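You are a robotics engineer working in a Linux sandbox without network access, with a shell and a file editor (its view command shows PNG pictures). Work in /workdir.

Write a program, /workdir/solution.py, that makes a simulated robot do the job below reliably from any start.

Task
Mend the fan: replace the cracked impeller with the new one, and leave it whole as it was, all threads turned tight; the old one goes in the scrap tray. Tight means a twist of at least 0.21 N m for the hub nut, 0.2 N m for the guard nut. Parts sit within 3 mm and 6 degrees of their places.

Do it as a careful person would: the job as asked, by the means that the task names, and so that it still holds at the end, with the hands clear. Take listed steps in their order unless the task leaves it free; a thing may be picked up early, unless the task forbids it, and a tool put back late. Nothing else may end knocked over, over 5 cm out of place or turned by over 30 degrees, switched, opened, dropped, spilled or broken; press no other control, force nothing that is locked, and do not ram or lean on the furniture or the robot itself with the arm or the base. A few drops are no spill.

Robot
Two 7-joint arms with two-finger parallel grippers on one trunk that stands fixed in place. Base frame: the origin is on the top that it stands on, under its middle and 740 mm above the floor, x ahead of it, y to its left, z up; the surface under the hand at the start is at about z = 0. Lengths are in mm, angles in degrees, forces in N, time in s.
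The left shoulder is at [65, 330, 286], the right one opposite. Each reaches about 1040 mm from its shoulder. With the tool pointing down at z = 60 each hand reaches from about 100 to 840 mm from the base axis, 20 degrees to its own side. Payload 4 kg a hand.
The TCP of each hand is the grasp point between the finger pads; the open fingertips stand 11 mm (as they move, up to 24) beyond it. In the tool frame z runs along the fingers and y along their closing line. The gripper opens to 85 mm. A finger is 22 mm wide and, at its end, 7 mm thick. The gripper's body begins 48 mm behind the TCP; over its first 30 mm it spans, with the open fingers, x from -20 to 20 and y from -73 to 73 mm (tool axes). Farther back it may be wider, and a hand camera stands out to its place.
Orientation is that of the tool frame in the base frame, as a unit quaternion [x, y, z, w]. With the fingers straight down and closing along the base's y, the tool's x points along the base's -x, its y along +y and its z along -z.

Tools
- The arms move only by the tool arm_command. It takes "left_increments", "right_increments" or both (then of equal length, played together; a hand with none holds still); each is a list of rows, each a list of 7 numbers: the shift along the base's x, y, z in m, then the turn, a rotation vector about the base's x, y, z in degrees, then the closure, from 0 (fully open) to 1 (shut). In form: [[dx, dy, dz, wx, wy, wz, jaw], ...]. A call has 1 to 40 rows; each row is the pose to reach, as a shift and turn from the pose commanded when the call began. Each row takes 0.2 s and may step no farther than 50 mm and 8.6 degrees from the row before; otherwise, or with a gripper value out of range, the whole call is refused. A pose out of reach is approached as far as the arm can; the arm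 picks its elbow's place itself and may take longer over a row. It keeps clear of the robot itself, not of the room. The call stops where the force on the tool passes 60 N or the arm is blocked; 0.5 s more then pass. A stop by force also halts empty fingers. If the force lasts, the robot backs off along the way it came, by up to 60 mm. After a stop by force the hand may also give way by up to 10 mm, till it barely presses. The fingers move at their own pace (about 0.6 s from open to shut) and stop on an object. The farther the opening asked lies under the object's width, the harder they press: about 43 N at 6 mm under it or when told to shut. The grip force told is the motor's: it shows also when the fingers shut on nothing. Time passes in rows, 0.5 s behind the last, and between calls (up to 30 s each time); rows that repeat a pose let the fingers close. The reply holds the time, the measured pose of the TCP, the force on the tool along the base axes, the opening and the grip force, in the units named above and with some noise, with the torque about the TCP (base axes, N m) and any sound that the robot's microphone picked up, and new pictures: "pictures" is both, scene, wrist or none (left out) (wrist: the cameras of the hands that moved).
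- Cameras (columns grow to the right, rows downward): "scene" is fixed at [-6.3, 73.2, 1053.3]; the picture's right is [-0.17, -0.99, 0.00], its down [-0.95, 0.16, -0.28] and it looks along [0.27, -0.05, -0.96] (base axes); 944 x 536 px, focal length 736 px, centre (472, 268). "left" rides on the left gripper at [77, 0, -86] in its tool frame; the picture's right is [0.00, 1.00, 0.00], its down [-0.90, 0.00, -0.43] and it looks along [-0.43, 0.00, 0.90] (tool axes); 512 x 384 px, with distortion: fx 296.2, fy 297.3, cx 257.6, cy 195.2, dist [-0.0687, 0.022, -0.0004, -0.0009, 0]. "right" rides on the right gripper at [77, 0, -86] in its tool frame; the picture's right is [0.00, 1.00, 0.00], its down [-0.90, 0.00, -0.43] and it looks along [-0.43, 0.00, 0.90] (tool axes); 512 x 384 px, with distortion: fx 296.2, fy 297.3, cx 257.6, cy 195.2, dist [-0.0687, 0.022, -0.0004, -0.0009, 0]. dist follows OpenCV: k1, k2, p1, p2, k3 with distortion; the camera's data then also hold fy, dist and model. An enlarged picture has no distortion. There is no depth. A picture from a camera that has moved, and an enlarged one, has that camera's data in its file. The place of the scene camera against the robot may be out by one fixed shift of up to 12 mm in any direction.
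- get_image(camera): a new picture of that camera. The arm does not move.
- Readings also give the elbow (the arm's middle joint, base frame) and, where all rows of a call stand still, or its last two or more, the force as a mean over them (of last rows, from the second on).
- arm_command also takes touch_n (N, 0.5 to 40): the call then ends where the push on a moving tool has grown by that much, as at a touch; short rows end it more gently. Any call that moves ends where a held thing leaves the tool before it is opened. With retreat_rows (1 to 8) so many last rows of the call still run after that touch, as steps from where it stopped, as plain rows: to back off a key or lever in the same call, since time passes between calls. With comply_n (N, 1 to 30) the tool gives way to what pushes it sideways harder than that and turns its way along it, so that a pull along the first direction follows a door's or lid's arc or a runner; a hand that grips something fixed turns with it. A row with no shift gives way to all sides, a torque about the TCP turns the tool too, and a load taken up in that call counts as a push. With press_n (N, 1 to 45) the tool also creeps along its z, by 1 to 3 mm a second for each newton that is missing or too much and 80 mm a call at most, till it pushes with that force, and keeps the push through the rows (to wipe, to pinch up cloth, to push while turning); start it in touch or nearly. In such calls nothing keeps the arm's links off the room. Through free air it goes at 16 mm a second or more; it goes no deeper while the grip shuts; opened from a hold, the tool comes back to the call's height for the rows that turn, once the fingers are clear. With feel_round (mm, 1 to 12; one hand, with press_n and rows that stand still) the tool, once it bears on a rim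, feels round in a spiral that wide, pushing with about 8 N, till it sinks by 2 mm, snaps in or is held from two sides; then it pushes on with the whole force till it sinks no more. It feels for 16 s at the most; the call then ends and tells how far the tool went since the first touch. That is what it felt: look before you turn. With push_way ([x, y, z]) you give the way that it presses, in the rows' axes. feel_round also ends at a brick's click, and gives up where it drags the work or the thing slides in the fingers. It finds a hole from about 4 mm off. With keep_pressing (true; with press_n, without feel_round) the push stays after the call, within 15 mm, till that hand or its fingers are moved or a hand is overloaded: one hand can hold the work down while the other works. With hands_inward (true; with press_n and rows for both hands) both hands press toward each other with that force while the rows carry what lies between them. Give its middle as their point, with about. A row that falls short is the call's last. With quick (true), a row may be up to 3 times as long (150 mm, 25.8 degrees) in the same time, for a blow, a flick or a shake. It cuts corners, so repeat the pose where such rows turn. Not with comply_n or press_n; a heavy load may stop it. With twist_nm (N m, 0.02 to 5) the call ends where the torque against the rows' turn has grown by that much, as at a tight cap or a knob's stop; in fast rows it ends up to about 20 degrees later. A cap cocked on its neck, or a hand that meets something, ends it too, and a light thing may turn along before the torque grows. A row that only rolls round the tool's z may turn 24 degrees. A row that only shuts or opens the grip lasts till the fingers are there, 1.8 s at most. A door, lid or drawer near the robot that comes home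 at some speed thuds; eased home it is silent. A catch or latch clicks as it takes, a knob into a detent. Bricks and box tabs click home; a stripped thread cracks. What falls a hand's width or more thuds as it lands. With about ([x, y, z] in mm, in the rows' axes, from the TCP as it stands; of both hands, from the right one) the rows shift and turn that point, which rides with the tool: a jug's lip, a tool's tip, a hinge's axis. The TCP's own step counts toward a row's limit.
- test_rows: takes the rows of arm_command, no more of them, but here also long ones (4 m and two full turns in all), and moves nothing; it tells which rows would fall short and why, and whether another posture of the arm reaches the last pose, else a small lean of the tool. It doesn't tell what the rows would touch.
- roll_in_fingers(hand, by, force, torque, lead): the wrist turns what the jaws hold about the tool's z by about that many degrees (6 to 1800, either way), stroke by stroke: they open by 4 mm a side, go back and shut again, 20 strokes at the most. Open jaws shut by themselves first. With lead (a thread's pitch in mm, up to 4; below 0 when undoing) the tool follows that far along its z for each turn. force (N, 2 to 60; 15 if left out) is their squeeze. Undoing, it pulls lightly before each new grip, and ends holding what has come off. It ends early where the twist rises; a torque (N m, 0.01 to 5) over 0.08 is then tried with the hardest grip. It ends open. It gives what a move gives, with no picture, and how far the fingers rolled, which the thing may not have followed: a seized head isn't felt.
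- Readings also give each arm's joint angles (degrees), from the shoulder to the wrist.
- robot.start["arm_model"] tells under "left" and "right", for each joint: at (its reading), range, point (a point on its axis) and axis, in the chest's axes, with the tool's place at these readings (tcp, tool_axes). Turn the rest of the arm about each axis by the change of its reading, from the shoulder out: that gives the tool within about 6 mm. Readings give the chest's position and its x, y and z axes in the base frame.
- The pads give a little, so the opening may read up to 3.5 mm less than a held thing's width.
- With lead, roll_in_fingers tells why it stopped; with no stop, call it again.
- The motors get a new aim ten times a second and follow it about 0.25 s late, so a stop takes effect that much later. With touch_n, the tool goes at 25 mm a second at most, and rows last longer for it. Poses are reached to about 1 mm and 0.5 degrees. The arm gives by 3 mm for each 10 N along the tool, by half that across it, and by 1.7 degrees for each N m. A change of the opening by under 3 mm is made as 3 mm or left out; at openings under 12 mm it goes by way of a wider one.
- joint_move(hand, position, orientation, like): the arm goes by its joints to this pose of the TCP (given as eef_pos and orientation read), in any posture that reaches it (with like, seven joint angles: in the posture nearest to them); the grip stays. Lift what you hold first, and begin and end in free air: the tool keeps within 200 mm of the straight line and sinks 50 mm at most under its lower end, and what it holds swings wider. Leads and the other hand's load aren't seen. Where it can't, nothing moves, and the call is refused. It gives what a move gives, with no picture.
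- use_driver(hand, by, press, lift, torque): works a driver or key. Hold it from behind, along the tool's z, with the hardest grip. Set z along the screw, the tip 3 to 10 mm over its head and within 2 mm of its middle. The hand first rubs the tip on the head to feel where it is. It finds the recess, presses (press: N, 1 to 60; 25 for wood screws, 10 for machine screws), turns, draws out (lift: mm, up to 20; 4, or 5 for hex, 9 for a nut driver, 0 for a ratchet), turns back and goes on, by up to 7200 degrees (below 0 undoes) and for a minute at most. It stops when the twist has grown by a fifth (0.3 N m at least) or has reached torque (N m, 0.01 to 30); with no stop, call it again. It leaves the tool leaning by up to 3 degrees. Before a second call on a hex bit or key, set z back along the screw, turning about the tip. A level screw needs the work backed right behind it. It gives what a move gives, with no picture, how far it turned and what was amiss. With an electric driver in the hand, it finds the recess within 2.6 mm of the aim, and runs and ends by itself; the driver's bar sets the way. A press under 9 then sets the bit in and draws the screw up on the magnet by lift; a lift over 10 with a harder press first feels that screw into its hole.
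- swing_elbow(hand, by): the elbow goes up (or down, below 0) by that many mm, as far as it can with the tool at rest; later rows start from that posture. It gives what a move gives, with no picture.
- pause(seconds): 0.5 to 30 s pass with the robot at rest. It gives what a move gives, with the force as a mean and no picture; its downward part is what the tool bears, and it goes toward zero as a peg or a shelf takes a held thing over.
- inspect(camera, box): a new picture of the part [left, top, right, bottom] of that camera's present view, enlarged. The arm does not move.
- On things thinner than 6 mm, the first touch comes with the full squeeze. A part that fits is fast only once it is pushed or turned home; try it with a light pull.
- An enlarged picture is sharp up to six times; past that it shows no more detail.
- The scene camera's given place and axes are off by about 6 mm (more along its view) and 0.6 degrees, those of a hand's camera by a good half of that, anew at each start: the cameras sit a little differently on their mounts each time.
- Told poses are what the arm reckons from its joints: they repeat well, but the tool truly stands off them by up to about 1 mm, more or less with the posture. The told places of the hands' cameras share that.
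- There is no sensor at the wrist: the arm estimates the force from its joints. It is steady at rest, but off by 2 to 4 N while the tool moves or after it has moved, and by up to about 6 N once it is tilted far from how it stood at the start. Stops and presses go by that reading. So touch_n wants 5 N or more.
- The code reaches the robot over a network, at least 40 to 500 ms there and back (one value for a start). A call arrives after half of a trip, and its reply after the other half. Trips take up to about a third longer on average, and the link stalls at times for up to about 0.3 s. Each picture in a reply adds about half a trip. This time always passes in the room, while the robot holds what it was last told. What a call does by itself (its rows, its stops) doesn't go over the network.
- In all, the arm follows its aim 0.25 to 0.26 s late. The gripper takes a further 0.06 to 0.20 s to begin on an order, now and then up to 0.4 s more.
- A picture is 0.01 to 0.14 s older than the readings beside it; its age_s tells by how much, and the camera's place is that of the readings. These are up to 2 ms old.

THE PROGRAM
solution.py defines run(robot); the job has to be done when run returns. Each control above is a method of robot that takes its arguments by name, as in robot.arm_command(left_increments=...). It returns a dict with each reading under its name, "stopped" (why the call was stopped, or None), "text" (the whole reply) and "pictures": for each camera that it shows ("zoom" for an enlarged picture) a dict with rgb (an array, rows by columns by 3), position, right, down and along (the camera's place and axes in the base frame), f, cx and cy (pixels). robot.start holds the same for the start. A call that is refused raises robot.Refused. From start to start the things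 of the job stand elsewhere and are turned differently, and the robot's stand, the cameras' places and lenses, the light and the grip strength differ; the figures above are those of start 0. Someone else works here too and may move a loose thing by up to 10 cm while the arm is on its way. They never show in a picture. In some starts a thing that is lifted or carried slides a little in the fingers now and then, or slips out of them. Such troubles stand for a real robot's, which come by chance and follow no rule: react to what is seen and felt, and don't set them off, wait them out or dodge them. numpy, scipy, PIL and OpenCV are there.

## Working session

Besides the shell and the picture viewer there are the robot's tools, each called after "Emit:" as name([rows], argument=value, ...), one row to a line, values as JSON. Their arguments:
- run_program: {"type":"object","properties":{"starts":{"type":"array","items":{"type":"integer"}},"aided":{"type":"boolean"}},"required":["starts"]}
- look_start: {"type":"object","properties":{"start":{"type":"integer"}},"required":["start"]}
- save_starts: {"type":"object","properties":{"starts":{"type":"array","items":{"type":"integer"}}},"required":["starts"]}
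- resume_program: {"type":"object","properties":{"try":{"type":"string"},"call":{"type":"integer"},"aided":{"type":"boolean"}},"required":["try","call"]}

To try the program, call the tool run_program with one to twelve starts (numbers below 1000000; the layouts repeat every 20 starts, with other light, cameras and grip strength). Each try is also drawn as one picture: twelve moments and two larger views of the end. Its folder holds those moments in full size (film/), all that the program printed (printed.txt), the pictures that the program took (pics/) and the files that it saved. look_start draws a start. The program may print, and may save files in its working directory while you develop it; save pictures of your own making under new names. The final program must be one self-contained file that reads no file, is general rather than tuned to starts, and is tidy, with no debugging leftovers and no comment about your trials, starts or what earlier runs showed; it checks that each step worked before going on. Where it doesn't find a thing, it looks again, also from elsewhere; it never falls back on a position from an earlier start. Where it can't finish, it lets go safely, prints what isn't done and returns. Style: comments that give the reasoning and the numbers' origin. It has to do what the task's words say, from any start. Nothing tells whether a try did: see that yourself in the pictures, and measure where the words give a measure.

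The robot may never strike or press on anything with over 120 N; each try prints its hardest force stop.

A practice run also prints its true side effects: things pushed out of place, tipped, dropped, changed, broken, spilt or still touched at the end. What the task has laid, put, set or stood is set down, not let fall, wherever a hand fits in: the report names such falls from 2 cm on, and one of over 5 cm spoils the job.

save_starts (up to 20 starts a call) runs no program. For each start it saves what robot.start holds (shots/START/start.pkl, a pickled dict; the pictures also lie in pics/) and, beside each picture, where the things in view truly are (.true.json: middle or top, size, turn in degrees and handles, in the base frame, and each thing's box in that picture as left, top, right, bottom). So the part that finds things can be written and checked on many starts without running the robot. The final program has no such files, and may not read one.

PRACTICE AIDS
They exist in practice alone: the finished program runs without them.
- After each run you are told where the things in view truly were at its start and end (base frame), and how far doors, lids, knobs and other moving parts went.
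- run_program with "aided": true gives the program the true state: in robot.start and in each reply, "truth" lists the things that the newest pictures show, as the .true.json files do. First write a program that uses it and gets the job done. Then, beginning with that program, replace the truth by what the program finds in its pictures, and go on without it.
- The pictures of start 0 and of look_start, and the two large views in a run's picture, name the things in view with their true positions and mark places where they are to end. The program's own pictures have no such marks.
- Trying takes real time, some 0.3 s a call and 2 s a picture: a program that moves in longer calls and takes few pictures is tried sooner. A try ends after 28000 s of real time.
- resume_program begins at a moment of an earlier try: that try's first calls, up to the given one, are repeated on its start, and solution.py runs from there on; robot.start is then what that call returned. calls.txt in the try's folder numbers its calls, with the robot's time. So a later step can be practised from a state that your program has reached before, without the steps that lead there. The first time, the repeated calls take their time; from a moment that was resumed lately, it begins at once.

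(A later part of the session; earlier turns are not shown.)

```bash
cd /workdir && sed -n 1,300p src/50_job.py
```

```text
# ---------------------------------------------------------------- the job

HOVER = 55          # from this far over a grip, the fingers hide nothing of the part
STROKE = 150        # the wrist turns a nut this far to each side of twist 0; the last joint ends at 175
STEP_LIMIT = 70     # the plain job takes 12 steps, and a mishap adds up to 6


class Job:
    def __init__(self, robot):
        self.robot = robot
        self.hands = [Hand(robot, side) for side in ("right", "left")]
        self.hand = self.bench = self.hold = self.old = self.new = None
        self.parts = []
        self.blades = 0.0       # the heading of the old impeller's blades in the fan

    # ---- survey

    def scene(self):
        return View(self.robot.get_image(camera="scene")["pictures"]["scene"])

    def park(self, hand):
        """High up beside the arm's own base, on its outer side."""
        hand.rise()
        if not hand.swing(at(hand.shoulder + 320 * direction(-70 * hand.mirror), HIGH + 30), 120 * hand.mirror, 0):
            raise Stuck(f"the {hand.side} arm can't stand aside")

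    def look_down(self, xy, toward=None, picture=True):
        """A picture straight down on a place, or as near to it as the arm gets, its top `toward` a heading."""
        hand = self.hand
        yaw = hand.yaw_for(xy, 0) if toward is None else toward + 180
        place = at(xy, HIGH) - at(attitude(yaw, CAMERA_TILT).apply(hand.camera_place), 0)
        low, high = (hand.shoulder[0] + 100, hand.bounds[0, 1] + WALL_GAP), hand.bounds[1] - WALL_GAP
        most = 135
        for _ in range(60):
            place[:2] = np.clip(place[:2], low, high)
            twist, outward = float(np.clip(hand.twist_for(place, yaw), -most, most)), direction(heading(place - hand.shoulder))
            arm = hand.posture(place, twist, CAMERA_TILT)
            if arm.upper < -LEAN_BACK or apart(place, hand.shoulder) < WRIST_RANGE[0]:
                place += 10 * outward
            elif arm.bend > WRIST_BEND and abs(twist) > 60:
                most = 0.95 * abs(twist)
            elif arm.length > WRIST_RANGE[1]:
                place -= 20 * outward
        hand.rise()
        if hand.opening < FULL_OPENING:
            hand.set_opening(FULL_OPENING)
        hand.swing(place, twist, CAMERA_TILT)
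        return hand.look() if picture else None

    def find_fan(self):
        """The guard's first, rough fit: in the start's pictures, else from above, by each hand in turn."""
        middle = np.array([350.0, 0.0, GUARD_Z + GUARD.face])

        def views():
            for camera in ("scene", "right", "left"):
                yield View(self.robot.start["pictures"][camera])
            for self.hand in self.hands:
                for angle in (45, 0):
                    yield self.look_down(self.hand.shoulder + 380 * direction(angle * self.hand.mirror), 0)
                    yield self.scene()

        for view in views():
            for fit in find_guard(view, middle, 850):
                return fit
        raise Stuck("the fan isn't to be seen")

    def measure_studs(self, guard):
        """Find the studs to a fraction of a millimetre. The camera sits some mm off its told place; as
        the hand turns, that error turns with it while the nuts stay, so both come out of one fit."""
        hand, top = self.hand, GUARD_NUT_Z + GUARD_NUT.face
        nuts = np.array([at(guard.middle + side * STUD_RADIUS * direction(guard.turn), top) for side in (-1, 1)])
        sightings = []

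        def misfit(values):
            """In units of what is to be expected: 0.2 mm a sighting; 4 mm and 0.35 degrees for the mount."""
            errors = [values[:3] / 4, values[3:6] / 0.35]
            for picture, pixel, index in sightings:
                view, point = View(picture, values[:6]), at(values[6 + 2 * index:], top)
                errors.append((view.project(point) - pixel) * view.pixel_size(point) / 0.2)
            return np.concatenate(errors)

        def sight(index):
            view = hand.look_closely(nuts[index], 36)
            for fit in find_round(view, GUARD_NUT, nuts[index], 24)[:1]:
                nuts[index] = (nuts[index] + fit.middle) / 2
                sightings.append((view.picture, view.project(fit.middle), index))

        # From over the middle both nuts show at once, which tells how the camera is turned.
        hand.glide([at(guard.middle, HIGH)], wrap(hand.twist_for(guard.middle, guard.turn - 90), 180), 0)
        hand.move(at(guard.middle, 225))
        sight(0)
        sight(1)
        for index, twists in ((1, (-100, 0, 100)), (0, (100, 0, -100))):
            hand.glide([at(nuts[index], 180)], twists[0], 0)
            for twist in twists:
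                hand.roll(twist - hand.twist)
                sight(index)
        if min(sum(index == i for *_, index in sightings) for i in (0, 1)) < 2:
            raise Stuck("the guard's nuts aren't to be seen")
        values = least_squares(misfit, [0] * 6 + [*nuts[:, :2].flat], loss="soft_l1", f_scale=2).x
        hand.mount = values[:6]
        return [at(values[6:], GUARD_NUT_Z), at(values[8:], GUARD_NUT_Z)]

    def survey(self):
        """Find the fan, the tray, the new impeller and the bare bench between them."""
        guard = self.find_fan()
        ends = [at(guard.middle + side * STUD_RADIUS * direction(guard.turn), 130) for side in (-1, 1)]
        able = [hand for hand in self.hands if all(hand.reaches(p) for p in (*ends, at(guard.middle, 80)))]
        if not able:
            raise Stuck("neither arm reaches all of the fan")
        self.hand = able[0]
        self.park(next(hand for hand in self.hands if hand is not self.hand))
        guard = (find_guard(self.look_down(guard.middle), guard.middle, 60) or [guard])[0]
        bench = self.bench = Bench(self.measure_studs(guard), self.hand)

        # The tray and the new impeller lie to the fan's two sides. Each view shows 350 mm toward its top.
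        views = [self.look_down(bench.fan + [30, side, 0], toward) for side, toward in ((-300, -90), (90, -90), (180, 90))]
        for view in views:
            bench.note_bare(view)
        scenes = [self.scene(), View(self.robot.start["pictures"]["scene"])]

        def first_place(name, spot, full):
            """The hand's camera is the more exact one; failing that, half of the thing is enough."""
            for some, share in ((views, 0.8), (views + scenes, 0.45)):
                score, *place = max((spot(view, bench.fan, 550) for view in some), key=lambda item: item[0])
                if score > share * full:
                    return place
            raise Stuck(f"the {name} isn't to be seen")

        foot, = first_place("new impeller", spot_new_impeller, 0.6)     # the blades cover 60 % of their disc
        bench.tray, bench.tray_turn = first_place("scrap tray", spot_tray, 1.0)

        # From the top of the stack down.
        self.parts = bench.parts = [
            *[Part("guard nut", GUARD_NUT, stud, STUD_TIP) for stud in bench.studs],
            Part("guard", GUARD, at(bench.fan, GUARD_Z), STUD_TIP, bench.fan_turn),
            Part("hub nut", HUB_NUT, at(bench.fan, HUB_NUT_Z), SHAFT_TIP),
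            Part("collar", COLLAR, at(bench.fan, COLLAR_Z), SHAFT_TIP),
            Part("cracked impeller", OLD_IMPELLER, at(bench.fan, IMPELLER_Z), SHAFT_TIP),
            Part("new impeller", NEW_IMPELLER, at(bench.fan, IMPELLER_Z), SHAFT_TIP)]
        self.old, self.new = self.parts[-2:]
        self.new.foot, self.new.state = foot, State.LAID
        bench.close_survey()

    # ---- keeping track of things

    def close_view(self, part, within):
        hand, kind = self.hand, part.kind
        return hand.look() if kind is GUARD else hand.look_closely(part.face, kind.width / 2 + within + 4)

    def sight(self, part, within, view=None):
        """Look for an upright part close to where it should be, and note its place. Returns whether it is there."""
        view, kind = view or self.close_view(part, within), part.kind
        for fit in find(view, kind, part.face, within)[:1]:
            face = fit.middle
            # Its size tells its distance, but only to 1 %. The camera looks aslant, so a part that
            # truly is at another height also appears shifted.
            if abs(fit.scale - 1) > 0.012 and apart(face, part.face) > 1:
                face = view.origin + (face - view.origin) / fit.scale
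            part.foot = face - kind.face * UP
            if kind is GUARD:
                part.turn += wrap(fit.turn - part.turn, 180)
            return True
        return False

    def likely_places(self, part, near, toward):
        """The three places that look most like the part from above, within 450 mm of where it last was."""
        hand, kind = self.hand, part.kind
        top = self.look_down(near, toward)
        views = [top] if kind is GUARD else hand.look_in_tiles()
        # It may lie on the bench, on the impeller or on top of the fan.
        guesses = [(score - apart(place, part.foot) / 2500 - lacks_hue(view, kind, place, self.bench.tint) / 4, place)
                   for view, z in product(views, (12, 62, 108)) for score, place in guess_places(view, kind, z)
                   if score > 0.5 and apart(place, part.foot) < 450 and hand.wall_gap(place) > 0]
        # The other guard nut is like this one, and the plug is like one that lies on its side.
        passed = [other.middle for other in self.parts if other.kind is kind and other is not part]
        passed += [self.bench.plug] if kind is GUARD_NUT else []
        places = []
        for _, place in sorted(guesses, key=lambda guess: -guess[0]):
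            if all(apart(top.at_height(place, other[2]), other) > 15 for other in passed + places):
                places.append(place)
        return top, places[:3]

    def locate(self, part, top, place):
        """Look at a likely place from above and from four sides: (score, foot, axis). The camera keeps
        its attitude, so that the error of its axes is the same in all views and doesn't upset the height."""
        hand, kind = self.hand, part.kind
        outward = heading(place - hand.shoulder)
        views = []
        for shift in [np.zeros(3)] + [140 * direction(outward + angle) for angle in (0, 90, 180, 270)]:
            self.look_down(place + shift, outward, picture=False)
            views.append(hand.look_closely(place, kind.radius + 45))
        score, foot, axis = fit_pose(top, views, kind, place)
        # Shade or something in the way may hide its colour, but not in four views of the five.
        if sum(lacks_hue(view, kind, foot + kind.height / 2 * axis, self.bench.tint) for view in views) >= 4:
            score = 0
        return score, foot, axis

    def search(self, part):
        """Find a part that isn't where it was, however it lies."""
        bench, kind = self.bench, part.kind
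        covered = kind in (HUB_NUT, COLLAR) and State.FITTED in (self.old.state, self.new.state)
        looks = [(part.foot, None), (bench.fan, None)]
        if not covered or apart(part.foot, bench.fan) > 150:
            # Each faces another way, so that the fingers hide something else.
            looks += [(part.foot + 180 * direction(toward), toward) for toward in (-135, 135, -45, 45)]
        best = (0, None, None)
        for near, toward in looks:
            top, places = self.likely_places(part, near, toward)
            for place in places:
                best = max(best, self.locate(part, top, place), key=lambda fit: fit[0])
                if best[0] > kind.match + 0.1:      # as a part in full view does
                    break
            if best[0] > kind.match + 0.05:
                break
        score, foot, axis = best
        if score < kind.match:
            if not covered:
                raise Stuck(f"the {part.name} isn't to be found")
            part.state = State.BURIED
            return
        middle = foot + kind.height / 2 * axis
        # Which end is the top shows only from close by; till then, take it to be much as it was.
        axis = -axis if axis @ (part.axis + UP / 2) < 0 else axis
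        # A small part's outline hardly changes with the first 14 degrees of lean.
        part.axis = np.sign(axis[2]) * UP if abs(axis[2]) > np.cos(np.radians(14 if kind.small else 5)) else axis
        part.foot, part.state = middle - kind.height / 2 * part.axis, State.FOUND
        if part.upright and part.foot[2] < 7 and bench.gap(part.foot, part) > kind.span + 3:
            part.foot[2], part.state = 0, State.LAID
        elif covered and apart(middle, bench.fan) < SHROUD_RADII[0] and middle[2] < IMPELLER_Z + 8:
            part.state = State.BURIED

    def find_tray(self):
        bench = self.bench
        for shift in ((0, 0), (-120, 0), (0, 150), (120, 0)):
            score, middle, turn = spot_tray(self.look_down(at(bench.tray[:2] + shift, 0)), bench.tray, 200)
            if score > 0.5:
                bench.tray, bench.tray_turn = middle, turn
                return
        raise Stuck("the scrap tray isn't to be found")

    # ---- moving about

    def travel(self, place, yaw, tilt):
        """Up, across and down to a pose, 20 mm over all that is known and round all that isn't.
        On the way across, the tool is as upright as the reach allows, so that the wrist doesn't sweep wide."""
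        hand, bench, hold = self.hand, self.bench, self.hold
        start, end, twist = hand.off_walls(hand.aim), hand.off_walls(place), hand.twist_for(place, yaw)
        leaving, arriving = hand.least_tilt(start, hand.twist, hand.tilt), hand.least_tilt(end, twist, tilt)
        part, span, hang = None, 0, tip_reach(0) + 4
        if hold:
            part, span = hold.part, hold.part.kind.span
            lean = min(np.abs(np.array([hand.tilt, leaving, arriving]) - hold.grip.end_tilt).max(), 90)
            hang = max(hang, np.linalg.norm(hold.foot) + span * np.sin(np.radians(lean)))
        elif hand.aim[2] > HIGH - 10:
            # Up there the upper arm stands nearly upright, and rows would leave the elbow behind.
            if hand.posture(at(end, HIGH), twist, arriving).length < WRIST_RANGE[1]:
                hand.swing(at(end, HIGH), twist, arriving)
            start, leaving = hand.aim, hand.tilt
        radius = max(span + 10, HAND_RADIUS)
        way = bench.route(start, end, radius + 10 + 1.5 * max(abs(leaving), abs(arriving)))
        level = max(max(bench.highest_along(way, radius, part), TRAY_RIM) + 20 + hang, place[2])
        nearest = apart(way, hand.shoulder).min()
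        if nearest < WRIST_RANGE[0]:        # close to its base the arm has room to fold only higher up
            level = max(level, hand.shoulder[2] - HAND_LENGTH + np.sqrt(WRIST_RANGE[0] ** 2 - nearest ** 2))

        hand.lift(level)
        hand.lean(leaving)
        over = at(end, level)
        hand.glide([at(way[len(way) // 2], (hand.aim[2] + level) / 2), over], twist, arriving)
        # Rows let the elbow drift sideways, and may run the wrist into the end of a joint.
        drifted = abs(hand.read("joint angles")[2]) > 20 + abs(twist) / 4
        if not hand.is_at(over, twist, arriving) or (drifted and not hold) or abs(tilt) > 10:
            over = over + 30 * UP
            hand.move(hand.aim + 30 * UP)
            hand.swing(over, twist, arriving)
        hand.lean(tilt)
        if apart(over, place) > 1:
            over = at(place, over[2])
            hand.glide([over], twist, tilt, touch_n=15)
        if not hand.is_at(over, twist, tilt) or (over[2] > place[2] and not hand.move(place)):
            raise Mishap("the hand doesn't get there")

    # ---- gripping and setting down

    def grip(self, part, goal=None):
        """Look, go down round the part, shut the fingers, and undo it if it is on its thread.
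        Returns whether it is held; if not, its state tells what was found instead."""
        hand, kind, fallen = self.hand, part.kind, part.state is State.FOUND
        if len(part.missed) >= 8:
            raise Stuck(f"the {part.name} can't be gripped")
        grip, expected = choose_grip(part, hand, self.bench, goal), part.foot
        part.missed.append(grip.yaw)
        # A fallen part may lie in a tight place, so feel the way from higher up.
        self.travel(grip.place + (120 if fallen else HOVER) * UP, grip.yaw, grip.tilt)
        hand.set_opening(grip.width + PLAY)
        if fallen:
            hand.lower(grip.place[2] + HOVER)
```

```bash
cd /workdir && sed -n 300,600p src/50_job.py
```

```text
        view = self.close_view(part, 15)
        if (kind.small or part is self.new) and part.state is not State.FITTED and shows_underside(view, part):
            part.foot, part.axis, part.state = part.face, -part.axis, State.FOUND
            part.missed.pop()
            return False
        seen = part.upright and self.sight(part, 15, view)
        if not seen and part.state is State.LAID and len(part.missed) < 3:
            part.state = State.ASTRAY
            return False
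        if seen and part in (self.old, self.new):
            part.turn = blade_turn(hand.look(), part.foot)

        place = grip.place + part.foot - expected
        hand.settle(at(place, hand.aim[2] if fallen else place[2] + 25))
        # A height that is seen only from afar may be 10 mm out, so then the fingertips go on till they touch.
        rough = fallen and not seen
        early = hand.lower(place[2] - 10 * rough) - place[2]
        if early < 6.5:     # on top of the collar, the lowest part, they would be 8 mm early
            if part.on_pin and not rough:
                hand.settle(place)
            elif rough:
                hand.move(hand.aim + 2 * UP)
                part.foot = part.foot + min(early + 2, 0) * UP
            if hand.shut_on(grip.width):
                self.hold, part.missed = Hold(part, hand, grip), []
                if kind.tight and part.on_pin:
                    self.unscrew()
                return True
            hand.set_opening(grip.width + PLAY)
        if part.state is not State.FITTED:
            part.state = State.ASTRAY
        return False

    def check_hold(self):
        """A part may slide in the fingers, so see how it sits now. Returns whether it shows, upright."""
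        self.hold.carry()
        seen = self.hold.part.upright and self.sight(self.hold.part, 10)
        if seen:
            self.hold.note()
        return seen

    def let_go(self, state, spot=None):
        """Open the fingers from a part that rests on a spot, and rise."""
        hand, hold, part = self.hand, self.hold, self.hold.part
        hold.carry()
        if state is not State.ASTRAY:
            part.foot, part.axis = at(part.foot, spot[2]), UP
        part.state, self.hold = state, None
        hand.set_opening(hold.grip.width + PLAY)
        hand.move(hand.aim + HOVER * UP)

    def let_be(self):
        """After a mishap: lower what is still held till it bears, and leave it to be looked for."""
        if self.hold:
            with suppress(Mishap):
                if self.hand.held_width:
                    self.hand.lower(0)
            with suppress(Mishap):
                self.let_go(State.ASTRAY)

    def bring_down(self, spot, yaw):
        """Lower the held part onto a spot till it bears. Returns how far over the spot that is."""
        place, _ = self.hold.hand_pose(spot, yaw)
        self.travel(place + (TRAY_RIM + 12) * UP, yaw, self.hold.grip.end_tilt)
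        return self.hand.lower(place[2] - 10) - place[2]

    def lay_aside(self):
        bench, hold, part = self.bench, self.hold, self.hold.part
        # No loose thing is under 10 mm high. A fallen part is held less exactly, and tilted fingertips may touch first.
        slack = 15 if part.state is State.FOUND else 7
        for _ in range(4):
            options = ((spot, hold.best_yaw(bench, spot)) for spot in bench.free_spots(part, hold.carry()))
            spot, yaw = next((option for option in options if option[1] is not None), (None, None))
            if spot is None:
                break
            try:
                early = self.bring_down(spot, yaw)
                if early < slack:
                    return self.let_go(State.LAID if hold.hand_pose(spot, yaw)[1][2] > 0.5 else State.ASTRAY, spot)
                # Something lies there, or the part has slid in the fingers: then it bears as early elsewhere.
                slack = early + 3
            except Mishap:
                if not self.hand.held_width:
                    raise
            bench.taken.append(spot)
        raise Stuck(f"there is no room on the bench for the {part.name}")

    def slip_on(self, yaw):
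        """Slide the held part down its pin, or pins, till it bears. Returns whether it went on."""
        hand, hold, part = self.hand, self.hold, self.hold.part
        over, turn = at(part.seat, part.tip + 4), yaw + hold.turn
        self.travel(hold.hand_pose(over + 10 * UP, yaw)[0], yaw, hold.grip.end_tilt)
        # The countersink takes up an error of about 1 mm. Beyond that, try places round about.
        for radius, angle in [(0, 0), *product((1.3, 2.6), range(0, 360, 60))]:
            if angle == 0:
                if not self.check_hold() and radius == 0:
                    break
                hand.roll(wrap(turn - hold.turn - hand.yaw))
            above = hold.hand_pose(over + radius * direction(angle), hand.yaw)[0]
            hand.settle(above)
            hand.lower(hold.hand_pose(part.seat, hand.yaw)[0][2] - 6)
            if hold.carry()[2] < part.tip - 3:
                return True
            hand.move(above)
        return False

    # ---- threads

    def stroke(self, way, pull):
        """Turn the held nut to the end of the wrist's stroke, undoing for `way` 1, with the aim rising
        `pull` mm more than the thread. Returns how much of that the hand followed: under 0.6 mm while
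        the nut runs on its thread, and over 1.5 mm if it is off or the pads slide on it."""
        hand, nut = self.hand, self.hold.part
        angle = way * STROKE - hand.twist
        lead, start = PITCH * angle / 360, hand.position[2]
        hand.roll(angle, lead + pull, self.hold.foot)
        nut.foot[2] = max(nut.foot[2] + lead, nut.seat[2])
        return hand.position[2] - start - lead

    def regrip(self, twist):
        hand, nut = self.hand, self.hold.part
        place, _ = grip_place(nut, attitude(0, 0))
        if hand.held_width:
            hand.set_opening(nut.kind.width + 10)
        hand.roll(twist - hand.twist, place[2] - hand.aim[2])
        hand.settle(place)
        self.hold.note()
        if not hand.shut_on(nut.kind.width):
            raise Mishap("the nut has fallen off")

    def comes_off(self):
        """A light pull: 2.5 mm of aim make 8 N."""
        start = self.hand.position[2]
        self.hand.move(at(self.hand.aim, max(start, self.hand.aim[2]) + 2.5))
        return self.hand.position[2] - start > 1.1

    def unscrew(self):
        for _ in range(14):     # the threads are 8 strokes long
            if self.stroke(1, 2.5) > 1.2 and self.comes_off():
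                return
            self.regrip(-STROKE)
        raise Stuck(f"the {self.hold.part.name} doesn't come off")

    def is_tight(self):
        """Turn the nut on in short strokes that end where the twist passes the task's. The reading
        scatters by 0.1 N m, so that is added, and it has to happen three times. Each stroke meets the
        knurls at another angle, as they add to the twist or take from it."""
        hand, stops = self.hand, 0
        for twist in range(0, 40, 5):
            self.regrip(twist)
            stops += not hand.roll(-40, twist_nm=self.hold.part.kind.tight + 0.1)
            if stops == 3:
                return True
        return False

    def screw_on(self):
        """Start the held nut on its thread and run it down till the pads slide on it, which at the full
        grip takes about twice the twist that the task asks. Returns whether it took the thread."""
        hand, nut = self.hand, self.hold.part
        for _ in range(4):
            self.stroke(-1, -1.5)
            nut.foot, start = at(nut.seat, self.hold.carry()[2]), hand.position[2]
            if not self.comes_off():
                break
            hand.roll(STROKE - hand.twist, about=self.hold.foot)
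            hand.lower(start - 3)
        else:
            return False
        slid = 0
        for _ in range(16):
            self.regrip(STROKE)
            down = nut.foot[2] <= nut.seat[2]
            slid += self.stroke(-1, 2.5) > 1.0 or down
            # The sliding pads still take it on by a few degrees a stroke.
            if slid >= 3 and self.is_tight():
                return True
        print(f"The {nut.name} isn't tight: its twist stays under {nut.kind.tight} N m.")
        return True

    # ---- the steps

    def take_off(self, part):
        if self.grip(part):
            self.lay_aside()

    def scrap(self):
        bench, old = self.bench, self.old
        self.find_tray()
        fitted = old.state is State.FITTED
        if not self.grip(old, bench.tray + 45 * UP):
            return
        if fitted:
            self.blades = old.turn
        yaw = self.hold.best_yaw(bench, bench.tray)
        # If the tray was moved meanwhile, the blades come down on its rim.
        if yaw is None or self.bring_down(bench.tray, yaw) > 10:
            return self.lay_aside()
        self.let_go(State.SCRAPPED, bench.tray)
        seen = self.sight(old, 15)
        self.find_tray()
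        # The tray is 20 mm wider than the blades to each side, and its place is known to 8 mm.
        if not seen or outside_box(old.foot, bench.tray, bench.tray_turn, 28, 28) > 0:
            old.state = State.ASTRAY

    def put_on(self, part):
        if not self.grip(part):
            return
        hold, kind, yaws = self.hold, part.kind, None
        if kind is GUARD:
            yaws = self.bench.fan_turn - hold.turn + np.array([0, 180])
        elif part is self.new:      # the blades stand as the old ones did
            yaws = self.blades - hold.turn + np.arange(0, 360, BLADE_PITCH)
        yaw = None if kind.tight and hold.grip.end_tilt else hold.best_yaw(self.bench, part.seat, yaws)
        # A part that could only be taken awkwardly is taken again from a better place.
        if yaw is None or not self.slip_on(yaw) or (kind.tight and not self.screw_on()):
            return self.lay_aside()
        self.let_go(State.FITTED, part.seat)
        part.foot = part.seat.copy()
        if not self.sight(part, 8) or np.linalg.norm(part.foot - part.seat) > 3:
            part.state = State.ASTRAY
        elif part is self.new:      # it turns freely, and may have done so as the fingers left it
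            error = wrap(self.blades - blade_turn(self.hand.look(), part.foot), BLADE_PITCH)
            if abs(error) > 2.5 and self.grip(part):
                self.hand.roll(error, about=self.hold.foot)
                self.let_go(State.FITTED, part.seat)

    def pick_up(self, part):
        """Take a fallen part to open bench. If a small one was missed, what hems it in goes first."""
        close = [other for other in self.parts if other.state is State.LAID
                 and apart(other.foot, part.middle) < other.kind.span + part.kind.span + 8]
        self.take_off(close[0] if close and part.missed and part.kind.small else part)

    def step(self):
        """Do what is due next. Returns whether anything was."""
        astray, found, buried, fitted, laid = ([part for part in self.parts if part.state is state] for state in (
            State.ASTRAY, State.FOUND, State.BURIED, State.FITTED, State.LAID))
        # The stack comes down to get at the old impeller, or at what has fallen under the new one.
        in_the_way = [part for part in fitted if part is not self.old] if buried or self.old in fitted else []
        if astray:
            self.search(astray[0])
        elif found:
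            self.pick_up(found[0])
        elif in_the_way:
            self.take_off(in_the_way[0])
        elif self.old.state is not State.SCRAPPED:
            self.scrap()
        elif buried:
            self.search(buried[0])
        elif laid:
            self.put_on(laid[-1])
        else:
            return False
        return True

    def review(self):
        """With the hand clear, see that what closes the fan still sits in its place."""
        self.look_down(self.bench.fan)
        for part in self.parts[:3]:
            if not self.sight(part, 8):
                raise Stuck(f"the {part.name} doesn't show in its place")

    def mend(self):
        self.survey()
        for _ in range(STEP_LIMIT):
            try:
                if not self.step():
                    return self.review()
            except Mishap:
                if self.hand.held_width:
                    with suppress(Mishap):
                        self.lay_aside()
                self.let_be()
        raise Stuck("too much went wrong")

    def stand_clear(self):
        if self.hand:
            with suppress(Mishap, self.robot.Refused):
                self.let_be()
                self.hand.move(at(self.hand.aim, max(self.hand.aim[2], 300)))


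def run(robot):
    job = Job(robot)
    try:
        job.mend()
    except (Stuck, robot.Refused) as reason:
        print(f"The fan isn't mended: {reason}.")
        for part in job.parts:
            print(f"The {part.name} is {part.state.value}.")
    job.stand_clear()
```

```bash
cd /workdir && cat dev/tail.py dev/x6.py dev/sum.sh dev/lh.sh dev/lg.sh; ls runs | tail -15
```

```text
# ======== DEV LOGGING ========
import builtins as _b, pickle as _pk, traceback as _tb, time as _time
def LOG(*a):
    with open('log.txt','a') as f: _b.print(*a,file=f)
np.set_printoptions(precision=2,suppress=True,linewidth=200)
class _R:
    def __init__(s,r): s._r=r; s.start=r.start; s.Refused=r.Refused; s.n=0; s.side='right'
    def __getattr__(s,name):
        fn=getattr(s._r,name)
        def call(**kw):
            try: l=fn(**kw)
            except s.Refused as e:
                LOG('REFUSED',name,e); raise
            s.n+=1
            if name in('get_image','inspect'):
                for k,p in l['pictures'].items():
                    p['id']=s.n
                    d=dict(p); d['rgb']=cv2.imencode('.png',np.asarray(p['rgb'],np.uint8))[1]; _pk.dump(d,open(f'v{s.n:04d}.pkl','wb'))
                LOG(f'#{s.n} {name} {kw}')
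                for t in l.get('truth',[]):
                    if any(w in t['name'] for w in('nut','collar','impeller','guard','tray')):
                        k=(t['name'],tuple(t['centre']),t['yaw'],t['tilt'])
                        if k not in _seen: _seen.add(k); LOG('   TRUE',*k)
                return l
            side=kw.get('hand') or ('left' if 'left_increments' in kw else 'right'); g=lambda k:l[side+'_'+k]
            e=(Rot.from_quat(g('orientation'))*Rot.from_quat([0,1,0,0]).inv()).as_euler('xyz',degrees=True)
            extra=[x for x in l['text'].split('\n') if not x.startswith(('left','right','chest','clock','stopped'))]
            f=lambda v:' '.join(str(x) for x in v)
            who='/'.join(x.name for x in _tb.extract_stack()[-7:-1] if x.name not in('play','follow','w','run','_run','<lambda>'))
            LOG(f"#{s.n} {who} t{l['clock']} p[{f(g('eef_pos'))}] e[{f(np.round(e,2))}] F[{f(g('ft_force'))}] Tz {g('ft_torque')[2]} w{g('width')} g{g('finger_force')} q[{f(int(x) for x in g('joint angles'))}]",('STOP '+l['stopped'][:200]) if l['stopped'] else '',('EXTRA '+str(extra)) if extra else '')
            return l
        return call
_seen=set()
def _short(x):
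    if isinstance(x,View): return f"v{x.picture.get('id')}"
    if isinstance(x,Part): return f'{x.name}<{x.state.name} {x.foot.round(1)}{"" if x.upright else x.axis}>'
    if isinstance(x,Kind): return f'K{x.height}'
    if isinstance(x,Fit): return f'Fit({x.middle} t{x.turn:.2f} s{x.scale:.3f} sh{x.share:.2f})'
    if isinstance(x,(list,tuple)): return '['+', '.join(_short(y) for y in x)+']'
    if isinstance(x,float): return f'{x:.2f}'
    if type(x).__name__ in('Job','Hand','Bench','Hold'): return ''
    if isinstance(x,np.ndarray) and x.ndim==2: return str(x[len(x)//2])
    return str(x)[:160]
def _trace(owner,name,enter=False):
    get=(lambda:owner[name]) if isinstance(owner,dict) else (lambda:getattr(owner,name))
    try: fn=get()
    except (KeyError,AttributeError): return
    def w(*a,**k):
        if enter: LOG('>>',name,_short(a))
        try: r=fn(*a,**k)
        except Exception as e:
            LOG('  !!',name,type(e).__name__,e); raise
        if not enter or r is not None: LOG('  ==',name,_short(a),'->',_short(r))
        return r
    if isinstance(owner,dict): owner[name]=w
    else: setattr(owner,name,w)
for _n in('find_round','find_guard','blade_turn','spot_tray','spot_new_impeller','fit_pose','shows_underside','choose_grip'): _trace(globals(),_n)
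_trace(Bench,'route')
for _n in list(vars(Job)):
    if callable(vars(Job)[_n]) and not _n.startswith('__') and not isinstance(vars(Job)[_n],staticmethod) and _n not in('close_view','step','regrip'): _trace(Job,_n,True)
_run=run
def run(robot):
    try: _run(_R(robot))
    except Exception: LOG(_tb.format_exc()); raise

# practice only: let the held part fall now and then, to exercise the recovery
_play=Hand.play; _inj={'n':0,'rng':None}
def play(s,shifts,turns,**o):
    if _inj['rng'] is None: _inj['rng']=np.random.default_rng(int(s.robot.start['pictures']['scene']['rgb'].sum()))
    rng=_inj['rng']; names=[f.name for f in _tb.extract_stack()]
    if s.held_width and 'travel' in names and 'glide' in names and len(shifts)>3 and _inj['n']<3 and rng.random()<0.27:
        _inj['n']+=1; k=int(rng.integers(2,len(shifts)+1)); jaw=1-(s.held_width+10)/85
        rows=[[float(v) for v in(*(a/1000),*b,1.0 if i<k-2 else jaw)] for i,(a,b) in enumerate(zip(shifts[:k],turns[:k]))]
        LOG('DROP',k,len(shifts)); s.robot.arm_command(right_increments=rows)
        s.reply=s.robot.arm_command(right_increments=[[0,0,0,0,0,0,1.0]]); s.take_readings_as_aim()
        s.went_through(); raise Mishap
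    return _play(s,shifts,turns,**o)
Hand.play=play
#!/bin/bash
# sum.sh RUNPREFIX : the steps of each try
for f in /workdir/runs/$1*/log.txt; do echo "== $f"; grep -E "^>> (take_off|put_on|scrap|search)|!! (take_off|put_on|scrap|search)|== is_tight|== (slip_on|screw_on|grip).*False|REFUSED|^DROP|leant|Error|AUDIT" $f | sed -E 's/\[, /[/; s/  == is_tight \[\] -> //; s/^#([0-9]+).*EXTRA \[.([^'"'"']*).*/#\1 \2/; s/>> (take_off|put_on) \[([a-z ]+)<(FITTED|LAID).*/\1:\2/; s/take_off:/-/; s/put_on:/+/; s/  == (slip_on|screw_on|grip).*/\1=NO/; s/  !! [a-z_]+ /!/; s/([0-9]{2})\.[0-9]?/\1/g; s/ +/ /g' | cut -c1-90 | tr '\n' '|'; echo; done
#!/bin/bash
# lh.sh run from to : the gist
/workdir/dev/lg.sh $1 $2 $3 260 | grep -E "TRUE|choose_grip|== likely|== locate|>> (take_off|put_on|scrap|let_go|bring_down|search)|shut_on|STOP|== bring|DROP|!! (take|put|scrap|search)|REFUSED|== shows.*True|== sight.*False" | sed -E 's/ F\[[^]]*\] Tz [^ ]+//; s/ q\[[^]]*\]//; s/([0-9])\.[0-9]+([] ])/\1\2/g; s/([0-9])\. /\1 /g; s/\[, [a-z ]+<[^>]*>,? ?//; s/choose_grip .* -> /grip /; s/stopped in row [0-9]+ \(right hand\): //; s/ +/ /g' | cut -c1-${4:-125}
#!/bin/bash
# lg.sh run from to : compact log between call numbers
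awk -v a=$2 -v b=$3 '/^#/{n=substr($1,2)+0} n>=a&&n<=b' /workdir/runs/$1/log.txt | sed -E 's#^(\#[0-9]+) ([a-z_<>]+/)*([a-z_]+/[a-z_]+) #\1 \3 #; s/ +/ /g; s/EXTRA \[.(hardest|stops so).*//' | cut -c1-${4:-200}
020_start54
020_start55
020_start56
020_start57
020_start58
021_start43
021_start45
021_start46
021_start47
021_start48
021_start49
021_start53
021_start55
021_start60
021_start61
```

```bash
cd /workdir && dev/sum.sh 021_start61 | cut -c1-200 | head -120; ls runs/021_start61 | head -20; wc -l runs/021_start61/log.txt
```

```text
== /workdir/runs/021_start61/log.txt
-guard nut|-guard nut|DROP 6 10|!Mishap a part has left the fingers|>> search [guard nut<ASTRAY [ 382 -270 142]>]|-guard|-hub nut|DROP 5 8|!Mishap a part has left the fingers|>> search [hub nut<ASTRAY
calls.txt
film
film.png
log.txt
pics
printed.txt
solution.py
v0005.pkl
v0008.pkl
v0009.pkl
v0012.pkl
v0014.pkl
v0016.pkl
v0019.pkl
v0021.pkl
v0023.pkl
v0026.pkl
v0028.pkl
v0030.pkl
v0031.pkl
13003 runs/021_start61/log.txt
```

```bash
cd /workdir && dev/sum.sh 021_start61 | tr '|' '\n' | head -60; grep -n "passed its limit" runs/021_start61/log.txt | cut -c1-420
```

```text
== /workdir/runs/021_start61/log.txt
-guard nut
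-guard nut
DROP 6 10
!Mishap a part has left the fingers
>> search [guard nut<ASTRAY [ 382 -270 142]>]
-guard
-hub nut
DROP 5 8
!Mishap a part has left the fingers
>> search [hub nut<ASTRAY [ 394 -287 141 ]>]
-collar
>> scrap []
DROP 4 9
!Mishap a part has left the fingers
>> search [cracked impeller<ASTRAY [296 106 139 ]>]
REFUSED joint_move it found no way there; nothing moved
>> take_off [cracked impeller<FOUND [301 268 7. ][-0.13 0.08 0.99]>]
>> scrap []
grip=NO
>> search [cracked impeller<ASTRAY [ 264 -517 0. ]>]
>> scrap []
grip=NO
>> search [cracked impeller<ASTRAY [ 255 -535 0. ]>]
#553 the right forearm leant on something, up to 63 N
!Mishap the arm is blocked
>> search [cracked impeller<ASTRAY [ 255 -535 0. ]>]
#554 the right forearm leant on something, up to 8 N
#677 the right forearm leant on something, up to 57 N
!Mishap the arm is blocked
>> search [cracked impeller<ASTRAY [ 255 -535 0. ]>]
#678 the right forearm leant on something, up to 4 N
#801 the right forearm leant on something, up to 64 N
!Mishap the arm is blocked
>> search [cracked impeller<ASTRAY [ 255 -535 0. ]>]
#802 the right forearm leant on something, up to 10 N
#925 the right forearm leant on something, up to 16 N
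!Mishap the arm is blocked
>> search [cracked impeller<ASTRAY [ 255 -535 0. ]>]
#1052 the right forearm leant on something, up to 63 N
!Mishap the arm is blocked
>> search [cracked impeller<ASTRAY [ 255 -535 0. ]>]
#1176 the right forearm leant on something, up to 66 N
!Mishap the arm is blocked
>> search [cracked impeller<ASTRAY [ 255 -535 0. ]>]
#1177 the right forearm leant on something, up to 7 N
#1300 the right forearm leant on something, up to 64 N
!Mishap the arm is blocked
>> search [cracked impeller<ASTRAY [ 255 -535 0. ]>]
#1301 the right forearm leant on something, up to 14 N
#1424 the right forearm leant on something, up to 58 N
!Mishap the arm is blocked
>> search [cracked impeller<ASTRAY [ 255 -535 0. ]>]
#1425 the right forearm leant on something, up to 6 N
#1548 the right forearm leant on something, up to 62 N
!Mishap the arm is blocked
>> search [cracked impeller<ASTRAY [ 255 -535 0. ]>]
#1549 the right forearm leant on something, up to 10 N
#1672 the right forearm leant on something, up to 61 N
!Mishap the arm is blocked
668:#389 grip/shut_on/set_opening t737.4 p[268.6 -520.2 52.0] e[0.3 0.49 137.55] F[0.4 -0.1 0.3] Tz 0.14 w0.0 g36.0 q[-41 26 1 136 0 16 0] STOP stopped in row 1 (right hand): the force on the tool passed its limit at 93 N (the readings are from after the stop); the commanded pose is now the measured one EXTRA ['stops so far: 1, the hardest at 93 N']
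```

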